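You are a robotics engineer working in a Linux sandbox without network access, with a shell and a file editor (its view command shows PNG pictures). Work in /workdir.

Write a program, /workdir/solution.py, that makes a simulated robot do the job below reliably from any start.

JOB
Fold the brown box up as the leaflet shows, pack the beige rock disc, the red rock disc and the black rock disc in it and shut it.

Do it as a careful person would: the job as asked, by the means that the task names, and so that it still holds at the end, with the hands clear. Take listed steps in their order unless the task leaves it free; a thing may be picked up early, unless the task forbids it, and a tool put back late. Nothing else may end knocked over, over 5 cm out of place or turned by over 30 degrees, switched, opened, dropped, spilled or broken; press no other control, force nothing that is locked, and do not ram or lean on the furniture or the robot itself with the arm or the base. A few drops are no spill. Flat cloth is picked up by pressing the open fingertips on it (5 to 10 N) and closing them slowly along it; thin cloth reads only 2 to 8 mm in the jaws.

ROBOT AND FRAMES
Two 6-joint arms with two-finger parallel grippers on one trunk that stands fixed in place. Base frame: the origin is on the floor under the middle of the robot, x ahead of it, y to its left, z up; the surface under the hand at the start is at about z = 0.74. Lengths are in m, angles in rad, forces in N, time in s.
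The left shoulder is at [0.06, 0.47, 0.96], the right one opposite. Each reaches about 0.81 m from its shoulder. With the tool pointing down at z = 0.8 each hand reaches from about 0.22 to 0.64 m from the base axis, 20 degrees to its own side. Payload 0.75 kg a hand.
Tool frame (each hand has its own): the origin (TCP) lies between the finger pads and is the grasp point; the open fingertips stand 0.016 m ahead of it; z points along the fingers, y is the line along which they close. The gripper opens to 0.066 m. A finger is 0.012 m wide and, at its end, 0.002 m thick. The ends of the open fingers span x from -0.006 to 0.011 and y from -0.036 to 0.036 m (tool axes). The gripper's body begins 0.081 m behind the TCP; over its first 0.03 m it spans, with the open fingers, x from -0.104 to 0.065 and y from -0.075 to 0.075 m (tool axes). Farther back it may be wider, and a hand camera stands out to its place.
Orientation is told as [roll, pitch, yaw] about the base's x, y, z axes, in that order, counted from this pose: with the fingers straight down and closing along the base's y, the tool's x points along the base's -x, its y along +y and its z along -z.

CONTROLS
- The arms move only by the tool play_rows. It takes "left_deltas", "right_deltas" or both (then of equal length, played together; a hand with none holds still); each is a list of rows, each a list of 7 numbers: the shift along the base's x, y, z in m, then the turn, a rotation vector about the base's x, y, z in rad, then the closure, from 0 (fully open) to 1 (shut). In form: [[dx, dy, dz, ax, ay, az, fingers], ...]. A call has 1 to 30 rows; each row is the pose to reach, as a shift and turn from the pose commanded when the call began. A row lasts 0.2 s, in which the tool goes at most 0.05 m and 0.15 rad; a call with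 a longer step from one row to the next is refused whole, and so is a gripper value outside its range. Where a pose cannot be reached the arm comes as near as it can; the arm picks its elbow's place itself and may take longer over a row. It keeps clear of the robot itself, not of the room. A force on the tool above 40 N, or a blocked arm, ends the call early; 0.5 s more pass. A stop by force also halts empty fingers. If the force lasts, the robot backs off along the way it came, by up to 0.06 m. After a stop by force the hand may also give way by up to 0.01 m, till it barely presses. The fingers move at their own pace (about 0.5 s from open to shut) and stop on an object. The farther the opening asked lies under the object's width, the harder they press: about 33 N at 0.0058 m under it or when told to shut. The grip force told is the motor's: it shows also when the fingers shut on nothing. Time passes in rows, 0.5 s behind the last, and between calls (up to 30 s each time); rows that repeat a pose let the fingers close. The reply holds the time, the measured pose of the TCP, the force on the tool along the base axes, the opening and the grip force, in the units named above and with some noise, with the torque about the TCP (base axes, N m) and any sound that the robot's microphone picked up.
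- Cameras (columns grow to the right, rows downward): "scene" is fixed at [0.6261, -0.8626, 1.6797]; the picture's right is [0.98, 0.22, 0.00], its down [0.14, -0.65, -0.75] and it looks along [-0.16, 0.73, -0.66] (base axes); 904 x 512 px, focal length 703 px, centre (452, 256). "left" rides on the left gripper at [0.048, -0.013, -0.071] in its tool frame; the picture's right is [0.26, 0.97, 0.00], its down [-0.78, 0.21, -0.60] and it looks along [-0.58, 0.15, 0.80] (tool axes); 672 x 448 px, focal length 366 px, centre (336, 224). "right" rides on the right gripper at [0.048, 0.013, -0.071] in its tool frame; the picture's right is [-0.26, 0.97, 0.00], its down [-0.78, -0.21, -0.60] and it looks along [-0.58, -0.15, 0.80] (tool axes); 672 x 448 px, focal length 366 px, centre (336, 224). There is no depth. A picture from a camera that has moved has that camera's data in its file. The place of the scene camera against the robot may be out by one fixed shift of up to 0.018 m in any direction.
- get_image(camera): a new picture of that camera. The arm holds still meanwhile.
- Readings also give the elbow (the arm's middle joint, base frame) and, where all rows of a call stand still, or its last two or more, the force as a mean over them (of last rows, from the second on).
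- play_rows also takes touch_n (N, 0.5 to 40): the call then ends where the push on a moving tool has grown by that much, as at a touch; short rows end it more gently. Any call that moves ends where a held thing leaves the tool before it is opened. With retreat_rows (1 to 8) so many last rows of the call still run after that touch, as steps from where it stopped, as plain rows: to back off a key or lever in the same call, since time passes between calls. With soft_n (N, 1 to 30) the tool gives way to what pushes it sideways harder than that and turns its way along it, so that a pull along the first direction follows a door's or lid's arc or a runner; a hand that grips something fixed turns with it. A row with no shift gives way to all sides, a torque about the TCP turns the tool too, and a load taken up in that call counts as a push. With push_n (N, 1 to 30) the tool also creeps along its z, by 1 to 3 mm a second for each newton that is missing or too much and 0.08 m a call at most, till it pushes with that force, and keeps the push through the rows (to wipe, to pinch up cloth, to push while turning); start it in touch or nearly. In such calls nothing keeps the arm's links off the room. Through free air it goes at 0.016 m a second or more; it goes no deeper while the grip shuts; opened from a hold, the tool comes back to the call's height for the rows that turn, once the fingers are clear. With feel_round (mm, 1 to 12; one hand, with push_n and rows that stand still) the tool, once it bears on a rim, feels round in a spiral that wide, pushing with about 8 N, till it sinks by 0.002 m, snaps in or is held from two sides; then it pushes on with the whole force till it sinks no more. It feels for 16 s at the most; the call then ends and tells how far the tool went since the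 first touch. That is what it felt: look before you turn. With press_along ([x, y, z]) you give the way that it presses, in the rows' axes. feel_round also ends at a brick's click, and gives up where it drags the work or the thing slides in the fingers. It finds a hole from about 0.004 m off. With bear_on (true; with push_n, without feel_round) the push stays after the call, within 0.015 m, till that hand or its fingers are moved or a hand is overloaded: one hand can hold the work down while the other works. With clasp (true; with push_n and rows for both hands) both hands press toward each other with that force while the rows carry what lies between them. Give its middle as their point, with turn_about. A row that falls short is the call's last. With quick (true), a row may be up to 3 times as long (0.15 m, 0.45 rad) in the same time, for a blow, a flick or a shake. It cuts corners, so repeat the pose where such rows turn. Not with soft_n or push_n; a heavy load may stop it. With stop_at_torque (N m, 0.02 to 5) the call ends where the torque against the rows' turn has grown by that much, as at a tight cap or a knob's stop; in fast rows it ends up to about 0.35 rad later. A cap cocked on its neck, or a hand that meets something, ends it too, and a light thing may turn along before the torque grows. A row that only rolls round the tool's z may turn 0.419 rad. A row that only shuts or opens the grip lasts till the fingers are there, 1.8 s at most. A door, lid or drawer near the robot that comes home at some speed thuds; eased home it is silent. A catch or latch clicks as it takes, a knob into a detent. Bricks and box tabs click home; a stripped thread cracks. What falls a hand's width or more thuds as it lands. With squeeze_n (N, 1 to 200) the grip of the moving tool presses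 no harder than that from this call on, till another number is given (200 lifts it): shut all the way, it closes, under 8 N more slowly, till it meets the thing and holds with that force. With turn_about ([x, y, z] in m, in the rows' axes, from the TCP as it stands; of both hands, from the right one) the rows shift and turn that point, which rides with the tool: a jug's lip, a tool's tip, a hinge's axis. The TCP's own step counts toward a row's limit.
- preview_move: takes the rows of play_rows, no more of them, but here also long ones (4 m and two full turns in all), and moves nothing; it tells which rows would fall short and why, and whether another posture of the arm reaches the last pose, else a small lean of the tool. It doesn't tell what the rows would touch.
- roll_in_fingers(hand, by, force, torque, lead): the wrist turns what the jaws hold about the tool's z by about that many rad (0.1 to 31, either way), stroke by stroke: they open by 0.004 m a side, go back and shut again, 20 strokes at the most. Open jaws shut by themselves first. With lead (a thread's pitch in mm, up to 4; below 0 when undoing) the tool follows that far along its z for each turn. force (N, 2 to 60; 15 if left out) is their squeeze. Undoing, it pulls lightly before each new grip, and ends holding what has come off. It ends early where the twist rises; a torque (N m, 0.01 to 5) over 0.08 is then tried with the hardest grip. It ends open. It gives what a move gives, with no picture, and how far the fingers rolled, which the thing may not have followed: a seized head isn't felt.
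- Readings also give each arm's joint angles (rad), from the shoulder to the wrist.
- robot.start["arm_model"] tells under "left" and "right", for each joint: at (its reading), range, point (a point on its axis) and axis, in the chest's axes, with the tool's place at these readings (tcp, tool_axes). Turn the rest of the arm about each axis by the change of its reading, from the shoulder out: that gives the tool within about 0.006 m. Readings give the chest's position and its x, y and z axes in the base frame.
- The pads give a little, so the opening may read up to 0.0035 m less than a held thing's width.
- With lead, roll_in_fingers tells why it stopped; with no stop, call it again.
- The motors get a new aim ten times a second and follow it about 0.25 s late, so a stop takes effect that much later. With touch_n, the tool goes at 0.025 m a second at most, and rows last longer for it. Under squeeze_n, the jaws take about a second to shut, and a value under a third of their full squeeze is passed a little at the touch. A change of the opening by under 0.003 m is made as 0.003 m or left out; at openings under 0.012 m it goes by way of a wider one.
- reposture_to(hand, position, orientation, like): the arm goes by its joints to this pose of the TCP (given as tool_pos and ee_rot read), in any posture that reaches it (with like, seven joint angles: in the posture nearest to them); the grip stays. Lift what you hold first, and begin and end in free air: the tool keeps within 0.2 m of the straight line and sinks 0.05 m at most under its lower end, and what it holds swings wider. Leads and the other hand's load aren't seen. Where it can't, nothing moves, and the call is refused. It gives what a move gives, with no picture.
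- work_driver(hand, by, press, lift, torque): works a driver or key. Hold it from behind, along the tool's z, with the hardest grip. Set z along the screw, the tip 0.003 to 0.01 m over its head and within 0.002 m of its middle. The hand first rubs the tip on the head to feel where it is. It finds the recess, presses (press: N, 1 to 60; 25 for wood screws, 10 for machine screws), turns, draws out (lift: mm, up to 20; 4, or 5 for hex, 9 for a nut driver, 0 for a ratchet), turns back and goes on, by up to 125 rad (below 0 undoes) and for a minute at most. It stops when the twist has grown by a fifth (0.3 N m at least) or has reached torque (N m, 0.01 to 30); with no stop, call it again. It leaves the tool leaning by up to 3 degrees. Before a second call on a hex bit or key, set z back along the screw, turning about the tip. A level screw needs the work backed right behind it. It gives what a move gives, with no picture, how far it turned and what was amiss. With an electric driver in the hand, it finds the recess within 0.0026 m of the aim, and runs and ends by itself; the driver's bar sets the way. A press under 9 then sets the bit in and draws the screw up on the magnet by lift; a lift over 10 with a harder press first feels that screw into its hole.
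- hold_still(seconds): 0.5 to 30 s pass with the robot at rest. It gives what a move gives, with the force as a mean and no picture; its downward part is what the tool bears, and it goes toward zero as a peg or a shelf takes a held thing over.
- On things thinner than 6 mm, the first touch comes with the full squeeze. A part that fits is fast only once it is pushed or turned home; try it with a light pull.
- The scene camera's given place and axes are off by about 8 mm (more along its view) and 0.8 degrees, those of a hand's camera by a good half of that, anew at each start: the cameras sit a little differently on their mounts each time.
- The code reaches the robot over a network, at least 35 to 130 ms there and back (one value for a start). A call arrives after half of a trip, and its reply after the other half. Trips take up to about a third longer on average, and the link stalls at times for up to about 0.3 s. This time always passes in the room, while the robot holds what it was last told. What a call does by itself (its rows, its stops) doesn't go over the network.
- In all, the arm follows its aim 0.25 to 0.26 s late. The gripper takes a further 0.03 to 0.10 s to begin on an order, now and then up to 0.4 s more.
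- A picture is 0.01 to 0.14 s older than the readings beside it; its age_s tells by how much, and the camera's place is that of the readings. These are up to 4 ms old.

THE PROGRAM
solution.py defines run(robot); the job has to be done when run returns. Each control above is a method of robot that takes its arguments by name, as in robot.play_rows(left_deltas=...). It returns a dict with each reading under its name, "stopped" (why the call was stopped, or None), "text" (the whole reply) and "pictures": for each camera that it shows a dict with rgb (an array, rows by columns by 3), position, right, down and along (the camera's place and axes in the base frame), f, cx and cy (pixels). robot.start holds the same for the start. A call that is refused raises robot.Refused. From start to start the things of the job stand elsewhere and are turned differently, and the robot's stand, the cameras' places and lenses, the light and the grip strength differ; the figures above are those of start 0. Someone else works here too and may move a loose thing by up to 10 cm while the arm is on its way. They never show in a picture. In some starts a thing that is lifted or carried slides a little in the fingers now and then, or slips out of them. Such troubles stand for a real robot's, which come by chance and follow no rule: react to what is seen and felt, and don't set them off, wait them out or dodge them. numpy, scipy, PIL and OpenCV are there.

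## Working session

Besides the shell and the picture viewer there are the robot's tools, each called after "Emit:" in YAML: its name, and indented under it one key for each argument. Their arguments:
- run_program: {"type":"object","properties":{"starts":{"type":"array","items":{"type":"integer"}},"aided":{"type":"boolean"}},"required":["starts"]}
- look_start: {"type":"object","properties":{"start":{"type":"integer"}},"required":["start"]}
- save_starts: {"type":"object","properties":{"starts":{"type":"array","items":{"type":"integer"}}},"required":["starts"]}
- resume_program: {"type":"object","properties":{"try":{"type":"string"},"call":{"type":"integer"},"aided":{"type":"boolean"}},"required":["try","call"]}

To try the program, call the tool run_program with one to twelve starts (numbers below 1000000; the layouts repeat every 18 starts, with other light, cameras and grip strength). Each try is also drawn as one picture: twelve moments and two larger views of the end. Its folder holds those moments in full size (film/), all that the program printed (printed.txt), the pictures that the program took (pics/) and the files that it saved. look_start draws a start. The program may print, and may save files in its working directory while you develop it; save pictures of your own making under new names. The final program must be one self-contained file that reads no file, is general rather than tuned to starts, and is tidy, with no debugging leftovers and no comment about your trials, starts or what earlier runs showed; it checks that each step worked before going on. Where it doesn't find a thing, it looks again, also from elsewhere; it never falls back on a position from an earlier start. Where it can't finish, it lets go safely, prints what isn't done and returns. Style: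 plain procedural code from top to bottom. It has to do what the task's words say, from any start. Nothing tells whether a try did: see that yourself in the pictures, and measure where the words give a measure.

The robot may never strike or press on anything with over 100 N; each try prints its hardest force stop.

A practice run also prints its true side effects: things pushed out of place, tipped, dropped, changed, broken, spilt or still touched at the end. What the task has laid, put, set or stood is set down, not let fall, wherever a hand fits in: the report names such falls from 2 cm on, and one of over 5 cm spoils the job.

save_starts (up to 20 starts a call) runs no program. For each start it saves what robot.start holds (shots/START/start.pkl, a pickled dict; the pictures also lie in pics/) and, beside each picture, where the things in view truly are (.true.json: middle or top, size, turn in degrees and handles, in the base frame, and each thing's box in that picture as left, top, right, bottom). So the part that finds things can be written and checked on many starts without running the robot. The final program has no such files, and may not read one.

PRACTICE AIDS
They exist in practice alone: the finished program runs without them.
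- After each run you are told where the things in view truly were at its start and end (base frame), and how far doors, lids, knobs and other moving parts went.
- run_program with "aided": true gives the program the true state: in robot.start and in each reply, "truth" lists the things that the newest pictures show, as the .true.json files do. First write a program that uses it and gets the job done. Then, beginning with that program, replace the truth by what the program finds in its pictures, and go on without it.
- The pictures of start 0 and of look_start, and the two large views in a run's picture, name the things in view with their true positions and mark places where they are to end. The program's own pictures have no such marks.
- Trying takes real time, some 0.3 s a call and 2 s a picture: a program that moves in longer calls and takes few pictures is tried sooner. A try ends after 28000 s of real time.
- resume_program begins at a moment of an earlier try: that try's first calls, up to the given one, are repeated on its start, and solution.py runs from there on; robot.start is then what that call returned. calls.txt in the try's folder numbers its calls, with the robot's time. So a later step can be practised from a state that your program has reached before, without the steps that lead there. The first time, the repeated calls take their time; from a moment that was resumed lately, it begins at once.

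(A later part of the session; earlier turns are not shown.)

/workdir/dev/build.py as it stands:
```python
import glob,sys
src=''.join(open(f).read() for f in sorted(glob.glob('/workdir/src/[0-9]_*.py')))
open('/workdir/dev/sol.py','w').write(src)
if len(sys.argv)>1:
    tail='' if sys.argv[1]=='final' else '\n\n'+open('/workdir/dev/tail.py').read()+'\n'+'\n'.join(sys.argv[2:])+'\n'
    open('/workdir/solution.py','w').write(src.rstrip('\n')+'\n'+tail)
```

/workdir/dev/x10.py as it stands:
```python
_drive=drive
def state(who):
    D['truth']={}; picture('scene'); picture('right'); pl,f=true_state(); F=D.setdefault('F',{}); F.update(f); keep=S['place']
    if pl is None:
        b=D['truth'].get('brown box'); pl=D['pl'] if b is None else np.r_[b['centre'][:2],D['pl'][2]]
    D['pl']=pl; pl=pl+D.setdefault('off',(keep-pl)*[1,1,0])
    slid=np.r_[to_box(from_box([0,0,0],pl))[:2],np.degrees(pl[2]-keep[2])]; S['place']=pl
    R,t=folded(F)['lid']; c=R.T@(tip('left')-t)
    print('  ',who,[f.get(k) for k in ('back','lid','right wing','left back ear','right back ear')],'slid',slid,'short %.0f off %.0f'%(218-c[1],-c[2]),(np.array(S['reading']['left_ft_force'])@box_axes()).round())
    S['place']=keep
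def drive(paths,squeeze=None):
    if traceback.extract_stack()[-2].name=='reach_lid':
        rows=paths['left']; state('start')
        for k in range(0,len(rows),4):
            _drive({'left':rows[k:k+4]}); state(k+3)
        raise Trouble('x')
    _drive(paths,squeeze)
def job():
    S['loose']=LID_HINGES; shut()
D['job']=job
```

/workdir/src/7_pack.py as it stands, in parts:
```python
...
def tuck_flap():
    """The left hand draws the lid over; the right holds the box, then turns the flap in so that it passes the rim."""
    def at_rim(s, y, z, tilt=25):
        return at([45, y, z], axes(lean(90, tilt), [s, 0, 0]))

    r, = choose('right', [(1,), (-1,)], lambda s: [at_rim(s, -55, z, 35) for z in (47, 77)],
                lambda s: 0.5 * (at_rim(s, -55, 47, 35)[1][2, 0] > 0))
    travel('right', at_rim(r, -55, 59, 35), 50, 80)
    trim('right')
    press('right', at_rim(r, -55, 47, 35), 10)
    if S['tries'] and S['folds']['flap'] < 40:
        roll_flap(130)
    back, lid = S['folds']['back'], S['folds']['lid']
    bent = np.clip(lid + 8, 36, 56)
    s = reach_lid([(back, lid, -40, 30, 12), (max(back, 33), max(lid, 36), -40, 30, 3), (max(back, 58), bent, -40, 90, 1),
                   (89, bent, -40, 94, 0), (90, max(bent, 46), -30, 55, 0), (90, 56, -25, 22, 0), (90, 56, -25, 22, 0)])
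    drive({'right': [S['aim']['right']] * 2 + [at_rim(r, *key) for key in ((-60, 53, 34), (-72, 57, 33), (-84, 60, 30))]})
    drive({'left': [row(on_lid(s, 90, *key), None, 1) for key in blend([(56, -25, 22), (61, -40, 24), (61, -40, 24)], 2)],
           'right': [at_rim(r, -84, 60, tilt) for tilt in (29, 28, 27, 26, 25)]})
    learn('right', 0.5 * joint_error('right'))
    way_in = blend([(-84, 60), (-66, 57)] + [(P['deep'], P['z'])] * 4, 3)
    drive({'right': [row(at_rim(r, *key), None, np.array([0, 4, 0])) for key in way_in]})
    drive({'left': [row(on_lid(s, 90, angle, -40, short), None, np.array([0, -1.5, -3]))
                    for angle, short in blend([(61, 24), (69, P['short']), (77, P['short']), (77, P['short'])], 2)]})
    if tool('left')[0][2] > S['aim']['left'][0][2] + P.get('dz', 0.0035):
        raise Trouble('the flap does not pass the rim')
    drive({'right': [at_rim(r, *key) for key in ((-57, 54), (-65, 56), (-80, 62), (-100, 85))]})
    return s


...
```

Emit:
resume_program:
  try: "154_start430"
  call: 486
  aided: true

```text
start 430: the program ran to its end; ended at 1086 s after 46 calls; force stops 0; side effects: disc box roll is still touched; disc box lid is still touched; picture: runs/156_start430/film.png
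truly, at the start (base frame, m): brown box middle [0.324, 0.105, 0.741], turned -54.0 degrees; rock disc middle [0.413, -0.121, 0.753], turned -152.0 degrees; brown box inside top [0.325, 0.106, 0.743], turned -54.0 degrees; rock disc middle [0.467, -0.179, 0.753], turned -137.0 degrees; rock disc middle [0.521, -0.238, 0.753], turned -122.0 degrees; disc tray middle [0.467, -0.179, 0.744], turned -137.0 degrees; brown box right front ear middle [0.324, -0.041, 0.741], turned to -0.0 degrees (shut 90.0, open 0.0); brown box front wall middle [0.257, 0.056, 0.741], turned to -0.0 degrees (shut 90.0, open 0.0); brown box wall top middle [0.236, 0.041, 0.741], turned to -0.0 degrees (shut 90.0, open 0.0); brown box inner wall middle [0.217, 0.027, 0.741], turned to 0.0 degrees (shut 90.0, open 0.0); brown box right side middle [0.393, 0.009, 0.741], turned to 0.0 degrees (shut 90.0, open 0.0); brown box left front ear middle [0.186, 0.15, 0.741], turned to -0.0 degrees (shut 90.0, open 0.0); brown box left side middle [0.255, 0.201, 0.741], turned to 0.0 degrees (shut 90.0, open 0.0); brown box back wall middle [0.391, 0.154, 0.741], turned to -0.0 degrees (shut 90.0, open 0.0); brown box right back ear middle [0.46, 0.058, 0.741], turned to 0.0 degrees (shut 90.0, open 0.0); brown box left back ear middle [0.322, 0.249, 0.741], turned to 0.0 degrees (shut 90.0, open 0.0)
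truly, at the end (base frame, m): brown box middle [0.319, 0.093, 0.742], turned -20.0 degrees; rock disc middle [0.278, 0.131, 0.752], turned -127.0 degrees; brown box inside top [0.32, 0.095, 0.743], turned -20.0 degrees; rock disc middle [0.375, 0.097, 0.752], turned -101.0 degrees; rock disc middle [0.32, 0.103, 0.752], turned -79.0 degrees; brown box lid middle [0.326, 0.111, 0.815], turned to 65.3 degrees (shut 90.0, open 0.0); brown box wall top middle [0.299, 0.038, 0.785], turned to 88.9 degrees (shut 90.0, open 0.0); brown box lid flap middle [0.305, 0.052, 0.836], turned to 62.1 degrees (shut 90.0, open 0.0); brown box front wall middle [0.298, 0.035, 0.763], turned to 89.3 degrees (shut 90.0, open 0.0); brown box inner wall middle [0.301, 0.042, 0.764], turned to 90.1 degrees (shut 90.0, open 0.0); brown box left lid wing middle [0.236, 0.132, 0.803], turned to 90.1 degrees (shut 90.0, open 0.0); brown box right lid wing middle [0.41, 0.07, 0.803], turned to 86.6 degrees (shut 90.0, open 0.0); brown box right side middle [0.41, 0.06, 0.763], turned to 89.1 degrees (shut 90.0, open 0.0); brown box back wall middle [0.341, 0.154, 0.763], turned to 82.3 degrees (shut 90.0, open 0.0); brown box left side middle [0.229, 0.126, 0.763], turned to 90.7 degrees (shut 90.0, open 0.0); brown box left back ear middle [0.272, 0.172, 0.763], turned to 89.1 degrees (shut 90.0, open 0.0)
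truly, parts that move: brown box right front ear turns from 90 (shut) to 0 (open) degrees: -0 at the start, -0 to -0 on the way, -0 at the end; brown box front wall turns from 90 (shut) to 0 (open) degrees: -0 at the start, -0 to 89.3 on the way, 89.3 at the end; brown box wall top turns from 90 (shut) to 0 (open) degrees: -0 at the start, -0 to 88.9 on the way, 88.9 at the end; brown box inner wall turns from 90 (shut) to 0 (open) degrees: 0 at the start, 0 to 90.1 on the way, 90.1 at the end; brown box right side turns from 90 (shut) to 0 (open) degrees: 0 at the start, 0 to 89.1 on the way, 89.1 at the end; brown box left front ear turns from 90 (shut) to 0 (open) degrees: -0 at the start, -0 to -0 on the way, -0 at the end; brown box left side turns from 90 (shut) to 0 (open) degrees: 0 at the start, 0 to 90.7 on the way, 90.7 at the end; brown box back wall turns from 90 (shut) to 0 (open) degrees: -0 at the start, -0 to 82.3 on the way, 82.3 at the end
   start [19.8, 36.8, 88.2, 87.0, 92.1] slid [0.  0.  0.2] short 30 off 18 [1. 1. 2.]
   3 [24.7, 37.4, 88.2, 87.0, 92.1] slid [0.  0.  0.2] short 29 off 8 [ 4.  1. -2.]
   7 [32.1, 42.7, 88.2, 87.0, 92.1] slid [0.  0.  0.2] short 41 off 7 [-1.  1.  2.]
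   11 [39.4, 47.6, 88.2, 87.0, 92.1] slid [0.  0.  0.2] short 60 off 7 [0. 2. 2.]
   15 [48.0, 49.5, 88.2, 87.2, 92.1] slid [0.  0.  0.2] short 82 off 6 [-2. -0.  2.]
   19 [57.3, 51.6, 88.2, 87.7, 92.1] slid [0.  0.  0.2] short 93 off 4 [-2.  3.  1.]
   23 [65.5, 58.8, 88.2, 88.2, 92.1] slid [0.  0.  0.2] short 93 off 3 [-3.  4.  3.]
   27 [75.1, 60.0, 86.4, 88.7, 102.6] slid [0.  0.  0.2] short 95 off 5 [-6.  7.  9.]
   31 [78.7, 60.5, 86.4, 88.9, None] slid [0.1 0.1 0.1] short 79 off 2 [ 0.  1. -3.]
   35 [78.6, 61.1, 86.4, 88.9, None] slid [0.1 0.1 0.1] short 58 off 3 [ 1.  1. -2.]
   39 [79.8, 62.8, 86.4, 89.0, None] slid [0.1 0.1 0.1] short 40 off 2 [-0.  2. -3.]
   43 [82.3, 65.3, 86.6, 89.1, None] slid [0.1 0.1 0.1] short 23 off 3 [-4.  3.  1.]
   47 [82.3, 65.3, 86.6, 89.1, None] slid [0.1 0.1 0.1] short 24 off 2 [-4.  3. -0.]
TROUBLE x
END calls 532 t 1085.6
```

```bash
cd /workdir && sed -i "s/(max(back, 58), bent, -40, 90, 1)/(max(back, 55), bent, -40, 108, 1)/; s/(89, bent, -40, 94, 0)/(90, bent, -40, 111, 0), (90, bent, -40, 108, -2)/" src/7_pack.py && python3 dev/build.py dev "$(cat dev/x10.py)" "P=dict(deep=-50,z=52,short=20); D['resume']=('154_start430',486)"
```

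```text
(no output)
```

Emit:
resume_program:
  try: "154_start430"
  call: 486
  aided: true

```text
start 430: the program ran to its end; ended at 1090 s after 52 calls; force stops 0; side effects: disc box roll is still touched; disc box lid is still touched; picture: runs/157_start430/film.png
truly, at the start (base frame, m): brown box middle [0.324, 0.105, 0.741], turned -54.0 degrees; rock disc middle [0.413, -0.121, 0.753], turned -152.0 degrees; brown box inside top [0.325, 0.106, 0.743], turned -54.0 degrees; rock disc middle [0.467, -0.179, 0.753], turned -137.0 degrees; rock disc middle [0.521, -0.238, 0.753], turned -122.0 degrees; disc tray middle [0.467, -0.179, 0.744], turned -137.0 degrees; brown box right front ear middle [0.324, -0.041, 0.741], turned to -0.0 degrees (shut 90.0, open 0.0); brown box front wall middle [0.257, 0.056, 0.741], turned to -0.0 degrees (shut 90.0, open 0.0); brown box wall top middle [0.236, 0.041, 0.741], turned to -0.0 degrees (shut 90.0, open 0.0); brown box inner wall middle [0.217, 0.027, 0.741], turned to 0.0 degrees (shut 90.0, open 0.0); brown box right side middle [0.393, 0.009, 0.741], turned to 0.0 degrees (shut 90.0, open 0.0); brown box left front ear middle [0.186, 0.15, 0.741], turned to -0.0 degrees (shut 90.0, open 0.0); brown box left side middle [0.255, 0.201, 0.741], turned to 0.0 degrees (shut 90.0, open 0.0); brown box back wall middle [0.391, 0.154, 0.741], turned to -0.0 degrees (shut 90.0, open 0.0); brown box right back ear middle [0.46, 0.058, 0.741], turned to 0.0 degrees (shut 90.0, open 0.0); brown box left back ear middle [0.322, 0.249, 0.741], turned to 0.0 degrees (shut 90.0, open 0.0)
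truly, at the end (base frame, m): brown box middle [0.319, 0.093, 0.741], turned -20.0 degrees; rock disc middle [0.277, 0.131, 0.752], turned -127.0 degrees; brown box inside top [0.32, 0.095, 0.743], turned -20.0 degrees; rock disc middle [0.375, 0.097, 0.752], turned -101.0 degrees; rock disc middle [0.32, 0.102, 0.752], turned -79.0 degrees; brown box lid middle [0.325, 0.11, 0.814], turned to 64.0 degrees (shut 90.0, open 0.0); brown box wall top middle [0.299, 0.038, 0.785], turned to 88.9 degrees (shut 90.0, open 0.0); brown box lid flap middle [0.304, 0.051, 0.836], turned to 62.1 degrees (shut 90.0, open 0.0); brown box front wall middle [0.298, 0.035, 0.763], turned to 89.3 degrees (shut 90.0, open 0.0); brown box inner wall middle [0.301, 0.041, 0.764], turned to 90.1 degrees (shut 90.0, open 0.0); brown box left lid wing middle [0.235, 0.131, 0.803], turned to 90.1 degrees (shut 90.0, open 0.0); brown box right lid wing middle [0.409, 0.069, 0.803], turned to 88.2 degrees (shut 90.0, open 0.0); brown box right side middle [0.41, 0.06, 0.763], turned to 89.1 degrees (shut 90.0, open 0.0); brown box back wall middle [0.341, 0.153, 0.763], turned to 83.8 degrees (shut 90.0, open 0.0); brown box left side middle [0.229, 0.126, 0.763], turned to 90.7 degrees (shut 90.0, open 0.0); brown box left back ear middle [0.271, 0.172, 0.763], turned to 89.2 degrees (shut 90.0, open 0.0)
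truly, parts that move: brown box right front ear turns from 90 (shut) to 0 (open) degrees: -0 at the start, -0 to -0 on the way, -0 at the end; brown box front wall turns from 90 (shut) to 0 (open) degrees: -0 at the start, -0 to 89.3 on the way, 89.3 at the end; brown box wall top turns from 90 (shut) to 0 (open) degrees: -0 at the start, -0 to 88.9 on the way, 88.9 at the end; brown box inner wall turns from 90 (shut) to 0 (open) degrees: 0 at the start, 0 to 90.1 on the way, 90.1 at the end; brown box right side turns from 90 (shut) to 0 (open) degrees: 0 at the start, 0 to 89.1 on the way, 89.1 at the end; brown box left front ear turns from 90 (shut) to 0 (open) degrees: -0 at the start, -0 to -0 on the way, -0 at the end; brown box left side turns from 90 (shut) to 0 (open) degrees: 0 at the start, 0 to 90.7 on the way, 90.7 at the end; brown box back wall turns from 90 (shut) to 0 (open) degrees: -0 at the start, -0 to 87.3 on the way, 83.8 at the end
   start [19.8, 36.8, 88.2, 87.0, 92.1] slid [0.  0.  0.2] short 31 off 18 [-0.  0.  2.]
   3 [24.5, 37.3, 88.2, 87.0, 92.1] slid [0.  0.  0.2] short 29 off 8 [ 3.  0. -4.]
   7 [31.0, 41.9, 88.2, 87.0, 92.1] slid [0.  0.  0.2] short 39 off 8 [1. 1. 2.]
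   11 [36.5, 44.6, 88.2, 87.0, 92.1] slid [0.  0.  0.2] short 60 off 7 [1. 2. 2.]
   15 [42.3, 45.8, 88.2, 87.0, 92.1] slid [0.  0.  0.2] short 80 off 7 [1. 2. 2.]
   19 [47.0, 46.1, 88.2, 87.1, 92.1] slid [0.  0.  0.2] short 101 off 6 [-4.  2.  3.]
   23 [54.4, 46.1, 88.2, 87.6, 92.1] slid [0.  0.  0.2] short 110 off 6 [ 3.  3. -3.]
   27 [64.8, 46.1, 88.2, 88.2, 92.1] slid [0.  0.  0.2] short 110 off 4 [-0.  3. -2.]
   31 [76.5, 46.5, 88.2, 88.8, 92.1] slid [0.  0.  0.2] short 111 off 3 [-3.  4. -0.]
   35 [87.2, 48.4, 88.2, 89.4, 92.1] slid [0.  0.  0.2] short 107 off 2 [ 1.  1. -3.]
   39 [86.8, 49.5, 88.2, 89.4, None] slid [-0.1  0.   0.2] short 88 off 2 [-0.  2. -3.]
   43 [84.3, 53.4, 88.2, 89.2, None] slid [-0.1  0.   0.2] short 66 off 3 [ 2.  1. -2.]
   47 [83.1, 58.0, 88.2, 89.2, None] slid [-0.1  0.   0.2] short 48 off 3 [ 0.  1. -3.]
   51 [83.5, 62.7, 88.2, 89.2, None] slid [-0.1  0.   0.2] short 28 off 3 [-5.  2. -0.]
   55 [83.8, 64.0, 88.2, 89.2, None] slid [-0.1  0.   0.2] short 25 off 2 [-4.  2.  0.]
TROUBLE x
END calls 538 t 1089.5
```

```bash
cd /workdir; cat src/7_pack.py
```

```text
# ---------------------------------------------------------------- packing and shutting

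DISCS = ('beige', 'red', 'black')
SEATS = np.array([(-48, 22), (-32, 29), (48, 22), (0, 12), (4, -15), (55, -12), (-55, -12)])


def on_disc(foot, azimuth, tilt, s, up=0):
    """Pose in which the jaws take a disc low down by its rim, or so many mm above that."""
    R = axes(lean(azimuth, tilt), s * heading(azimuth + 90))
    return foot + (UP * (3 + 4 * sin(tilt) + up) + heading(azimuth) * 6 * sin(tilt) / cos(tilt)) * 1e-3 - R @ TIP, R


def in_box(foot):
    return (abs(to_box(foot)[:2]) < [96, 61]).all()


def find_disc(colour):
    """Looks for a disc in the box, then with the scene camera, then from above the table; notes all the discs that show."""
    feet = {}
    for point in (from_box([0, 0, 0]), None, [0.5, -0.1, TABLE], [0.35, -0.1, TABLE], [0.55, 0.1, TABLE]):
        if colour in feet:
            break
        if point is not None:
            overlook('right', np.array(point), 0.3)
        pic = picture('scene' if point is None else 'right')
        feet.update({name: foot for name in DISCS if name not in feet and (foot := spot_disc(pic, name)) is not None})
    S['discs'].update(feet)
    if colour not in S['discs']:
        raise Trouble(f'the {colour} disc is not to be seen')
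    return S['discs'][colour]


def pack_disc(colour, distance):
    """Looks at a disc again from a distance, takes it and sets it down in the box.

    If that fails, its place is no longer known.
    """
    def taking(tilt, s, azimuth, veer, up=0):
        return on_disc(foot, outward + veer, tilt, s, up)

    def laying(tilt, s, azimuth, veer, up=0):
        return on_disc(from_box([*seat, CARD]), np.degrees(S['place'][2]) + azimuth, tilt, s, up)

    def viewing(*way):
        return shifted(taking(*way, 5), -distance * taking(*way)[1][:, 2])

    def to_others(points, radii, enough):
        return min([enough] + [(np.linalg.norm(points - other, axis=-1) - radii).min() for other in S['discs'].values()])

    def cost(tilt, s, azimuth, veer):
        free = to_others(on_hand(taking(tilt, s, azimuth, veer), BALLS) - UP * 0.009, BALLS[:, 3], 0.03)
        return 0.02 * tilt + 0.005 * abs(azimuth - 90) + 0.01 * abs(veer) - 100 * free

    def held():
        return 36 < opening('right') < 45

    foot = S['discs'].pop(colour)
    outward = np.degrees(np.arctan2(foot[1] + JOINT_POINTS[1, 1], foot[0] - JOINT_POINTS[1, 0]))
    seat = max(SEATS, key=lambda seat: (to_others(from_box([*seat, CARD]), 0, 0.046), from_box([*seat, 0])[0] > DECK + 0.1))
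    way = choose('right', product(range(15, 51, 5), (1, -1), (90, 100, 110), range(-60, 61, 20)),
                 lambda *way: [viewing(*way), taking(*way), taking(*way, 70), laying(*way, 70), laying(*way)], cost)
    travel('right', viewing(*way), 64, 85)
    seen = spot_disc(picture('right'), colour)
    if seen is None or np.linalg.norm(seen - foot) > 0.025:
        return park('right')
    foot = seen
    move('right', taking(*way, 25))
    move('right', taking(*way), 10)
    grip('right', 28)
    if held():
        drive({'right': route('right', laying(*way, 55), 80)})
        learn('right', 0.5 * joint_error('right'))
    if held():
        look(free=False)
        move('right', laying(*way, 55))
        move('right', laying(*way, -1), 7)
    if held():
        S['discs'][colour] = from_box([*seat, CARD])
    lift('right', max(75 - tip('right')[2], 0), min(opening('right') + 9, OPEN))
    if colour not in S['discs']:
        park('right')


def pack():
    for colour in DISCS:
        distances = [0.055, 0.055, 0.07, 0.085, 0.06, 0.1]
        while not in_box(find_disc(colour)):
            if not distances:
                raise Trouble(f'the {colour} disc cannot be packed')
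            pack_disc(colour, distances.pop(0))


def on_lid(s, back, lid, tilt, short, off=0):
    """Pose with the fingertips on the outside of the lid, so many mm short of its front edge."""
    R, t = folded({'back': back, 'lid': lid})['lid']
    point = R @ [-25, 218 - short, -HALF - off] + t + np.array([0, cos(tilt), sin(tilt)]) * np.clip((180 - back - lid) / 5, 0, 4)
    return at(point, axes(lean(90, tilt), [s, 0, 0]))


def reach_lid(keys):
    """Brings the left hand behind the lid and takes that along the keys; returns which way round the hand is."""
    keys = blend(keys, [3, 3, 3, 5, 3])
    s, = choose('left', [(1,), (-1,)], lambda s: [on_lid(s, *key) for key in keys[::2]],
                lambda s: 0.5 * (box_axes()[:, 1] @ on_lid(s, *keys[-1])[1][:, 0] > 0))
    travel('left', shifted(on_lid(s, *keys[0]), box_axes() @ [0, 0.04, 0.02]), 50, 150)
    move('left', on_lid(s, *keys[0]))
    drive({'left': [on_lid(s, *key) for key in keys]})
    return s


def tuck_flap():
    """The left hand draws the lid over; the right holds the box, then turns the flap in so that it passes the rim."""
    def at_rim(s, y, z, tilt=25):
        return at([45, y, z], axes(lean(90, tilt), [s, 0, 0]))

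    r, = choose('right', [(1,), (-1,)], lambda s: [at_rim(s, -55, z, 35) for z in (47, 77)],
                lambda s: 0.5 * (at_rim(s, -55, 47, 35)[1][2, 0] > 0))
    travel('right', at_rim(r, -55, 59, 35), 50, 80)
    trim('right')
    press('right', at_rim(r, -55, 47, 35), 10)
    if S['tries'] and S['folds']['flap'] < 40:
        roll_flap(130)
    back, lid = S['folds']['back'], S['folds']['lid']
    bent = np.clip(lid + 8, 36, 56)
    s = reach_lid([(back, lid, -40, 30, 12), (max(back, 33), max(lid, 36), -40, 30, 3), (max(back, 55), bent, -40, 108, 1),
                   (90, bent, -40, 111, 0), (90, bent, -40, 108, -2), (90, max(bent, 46), -30, 55, 0), (90, 56, -25, 22, 0), (90, 56, -25, 22, 0)])
    drive({'right': [S['aim']['right']] * 2 + [at_rim(r, *key) for key in ((-60, 53, 34), (-72, 57, 33), (-84, 60, 30))]})
    drive({'left': [row(on_lid(s, 90, *key), None, 1) for key in blend([(56, -25, 22), (61, -40, 24), (61, -40, 24)], 2)],
           'right': [at_rim(r, -84, 60, tilt) for tilt in (29, 28, 27, 26, 25)]})
    learn('right', 0.5 * joint_error('right'))
    way_in = blend([(-84, 60), (-66, 57)] + [(P['deep'], P['z'])] * 4, 3)
    drive({'right': [row(at_rim(r, *key), None, np.array([0, 4, 0])) for key in way_in]})
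    drive({'left': [row(on_lid(s, 90, angle, -40, short), None, np.array([0, -1.5, -3]))
                    for angle, short in blend([(61, 24), (69, P['short']), (77, P['short']), (77, P['short'])], 2)]})
    if tool('left')[0][2] > S['aim']['left'][0][2] + P.get('dz', 0.0035):
        raise Trouble('the flap does not pass the rim')
    drive({'right': [at_rim(r, *key) for key in ((-57, 54), (-65, 56), (-80, 62), (-100, 85))]})
    return s


def shut():
    if spare('lid', S['place'])[0] < -5:
        settle('lid')
    park('left')
    back, lid = S['folds']['back'], S['folds']['lid']
    s = tuck_flap() if back + lid < 150 else reach_lid([(back, lid, -40, 22, 12), (90, 77, -40, 22, 0)])
    drive({'left': [row(on_lid(s, 90, a, -40, 22), None, 5) for a in (79, 81, 83, 85, 87, 90, 90, 90)]})
    lift('left')
    for hand in HANDS:
        park(hand)
    wait(5)
    S['folds'].update(LID_STAGES[-1])
    look(others=LID_STAGES)
    park('left')
    if S['folds']['back'] + S['folds']['lid'] < 171:
        raise Trouble('the lid did not stay shut')


# ---------------------------------------------------------------- the job

def find_blank():
    """Looks for the flat blank with the scene camera, then with the left hand's: there first, then over the table.

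    Its outline is nearly the same both ways round; its front is the end that lies toward the robot.
    """
    yaws = range(-134, 46, 2)
    for place in [search_box(picture('scene'), yaws)[1], *np.array([(0.35, 0.15, 0), (0.5, 0.3, 0), (0.45, -0.05, 0)])]:
        S['place'] = place
        overlook('left', from_box([0, 40, 0]), 0.4)
        fit, S['place'] = search_box(picture('left'), yaws)
        if fit > 0.45:
            return
    raise Trouble('the blank is not to be seen')


def survey():
    """Finds the flat blank, and uses it as a pattern to calibrate the arms and cameras."""
    for hand in HANDS:
        park(hand)
    find_blank()
    pics, chance = [], np.random.default_rng(S['tries'])
    for hand in HANDS:
        views = 0
        for _ in range(2000):
            pose = vantage(hand, from_box([0, chance.uniform(0, 100), 0]), chance.uniform(0.2, 0.32),
                           chance.uniform(-1.2, 1.2) + 0.55 - 0.35 * SIDE[hand], chance.uniform(-0.6, 0.6),
                           chance.uniform(-0.4, 0.7))
            ends = pose[0] - np.outer([0, 0.15], pose[1][:, 2])
            if pose[0][2] < TABLE + 0.08 or ends[:, 0].min() < 0.27 or to_box(ends)[:, 1].max() > 150:
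                continue
            if min(min(room(hand, p) for p in between(S['aim'][hand], pose, 0.03)), room(hand, pose)) < 1:
                continue
            move(hand, pose, 35)
            learn(hand, 0.35 * joint_error(hand))
            pics.append(picture(hand))
            views += 1
            if views == 7:
                break
        park(hand)
    pics.append(picture('scene'))
    calibrate(pics)
    for hand in HANDS:
        S['aim'][hand] = forward(hand, inverse(hand, S['aim'][hand])[0] + S['calibration'][hand][:6])[:2]
        S['bent'][hand] = inverse(hand, S['aim'][hand])[0]
    map_table(pics[-1])


def succeeds(title, action, *arguments):
    try:
        action(*arguments)
        return True
    except (Trouble, S['robot'].Refused, np.linalg.LinAlgError) as trouble:
        print(f'Trouble while {title}: {trouble}')
        return False


def let_go(hand):
    take_stock(hand)
    gripping = S['reading'][hand + '_finger_force'] > 2 or opening(hand) < 20
    drive({hand: [row(S['aim'][hand], min(opening(hand) + 16 * gripping, OPEN))] * 3}, 200)


def back_out(hand, ahead):
    take_stock(hand)
    pose = S['aim'][hand]
    if pose[0][2] < TABLE + 0.2:
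        move(hand, shifted(pose, [ahead, 0, ahead] - 0.06 * pose[1][:, 2]))
    park(hand)


def withdraw():
    """Lets go of everything and takes both hands up and away."""
    wait(0.5)
    for hand in HANDS:
        succeeds('letting go', let_go, hand)
    for hand in HANDS:
        for ahead in (0, 0.02, 0.04):
            if succeeds('backing out', back_out, hand, ahead):
                break


def begin(robot):
    S.clear()
    S.update(robot=robot, reading=robot.start, clicks=0, tries=0, green={}, folds=dict.fromkeys(HINGES, 0.), adrift=set(),
             place=np.array([0.35, 0.1, 0]), top=np.zeros(MAP_SIZE, np.uint8), things=np.zeros(MAP_SIZE, np.uint8), discs={},
             calibration={'left': np.zeros(12), 'right': np.zeros(12), 'scene': np.zeros(6)}, aim={}, bent={}, command={},
             width=dict.fromkeys(HANDS, OPEN), bias=dict.fromkeys(HANDS, np.zeros(6)), sense=dict.fromkeys(HANDS, np.zeros(6)))
    lose_commands()
    for hand in HANDS:
        take_stock(hand)


# The steps, each with the hinges that it may move and the states in which it may leave them if it is broken off.
SIDE_HINGES = [name for name in HINGES if name in HANDS or 'ear' in name]
LID_HINGES = ['back', 'lid', 'flap', 'left wing', 'right wing']
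FRONT_STAGES = [{'front': a, 'top': b, 'inner': c} for a, b, c in ((30, 0, 0), (52, 35, 65), (89, 70, 107))]
BACK_STAGES = [{'back': a, 'lid': b} for a, b in ((20, 0), (45, 0), (43, 25))]
LID_STAGES = [{'back': a, 'lid': b, 'flap': c} for a, b, c in ((45, 30, 62), (55, 50, 62), (85, 68, 62), (88, 91, 87))]
STEPS = (('finding the blank', survey, [], []),
         ('folding the sides', fold_sides, SIDE_HINGES, []),
         ('folding the ears', fold_ears, SIDE_HINGES, []),
         ('folding the front wall', fold_front, SIDE_HINGES + ['front'], FRONT_STAGES),
         ('folding the back wall', fold_back, LID_HINGES, BACK_STAGES),
         ('folding the wings and the flap', fold_lid, LID_HINGES, []),
         ('packing the discs', pack, LID_HINGES, []),
         ('shutting the box', shut, LID_HINGES, LID_STAGES))


def take_up(step, loose, stages):
    S['loose'] = loose
    if loose:
        look(free=S['tries'] > 0, others=stages if S['tries'] else [])
    step()


def run(robot):
    begin(robot)
    for index, (title, *step) in enumerate(STEPS):
        for tries in range(6):
            S['tries'] = tries
            if succeeds(title, take_up, *step):
                break
            withdraw()
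        else:
            print('Not done: ' + ', '.join(undone[0] for undone in STEPS[index:]))
            return
    print('The box is folded, packed and shut.')
```

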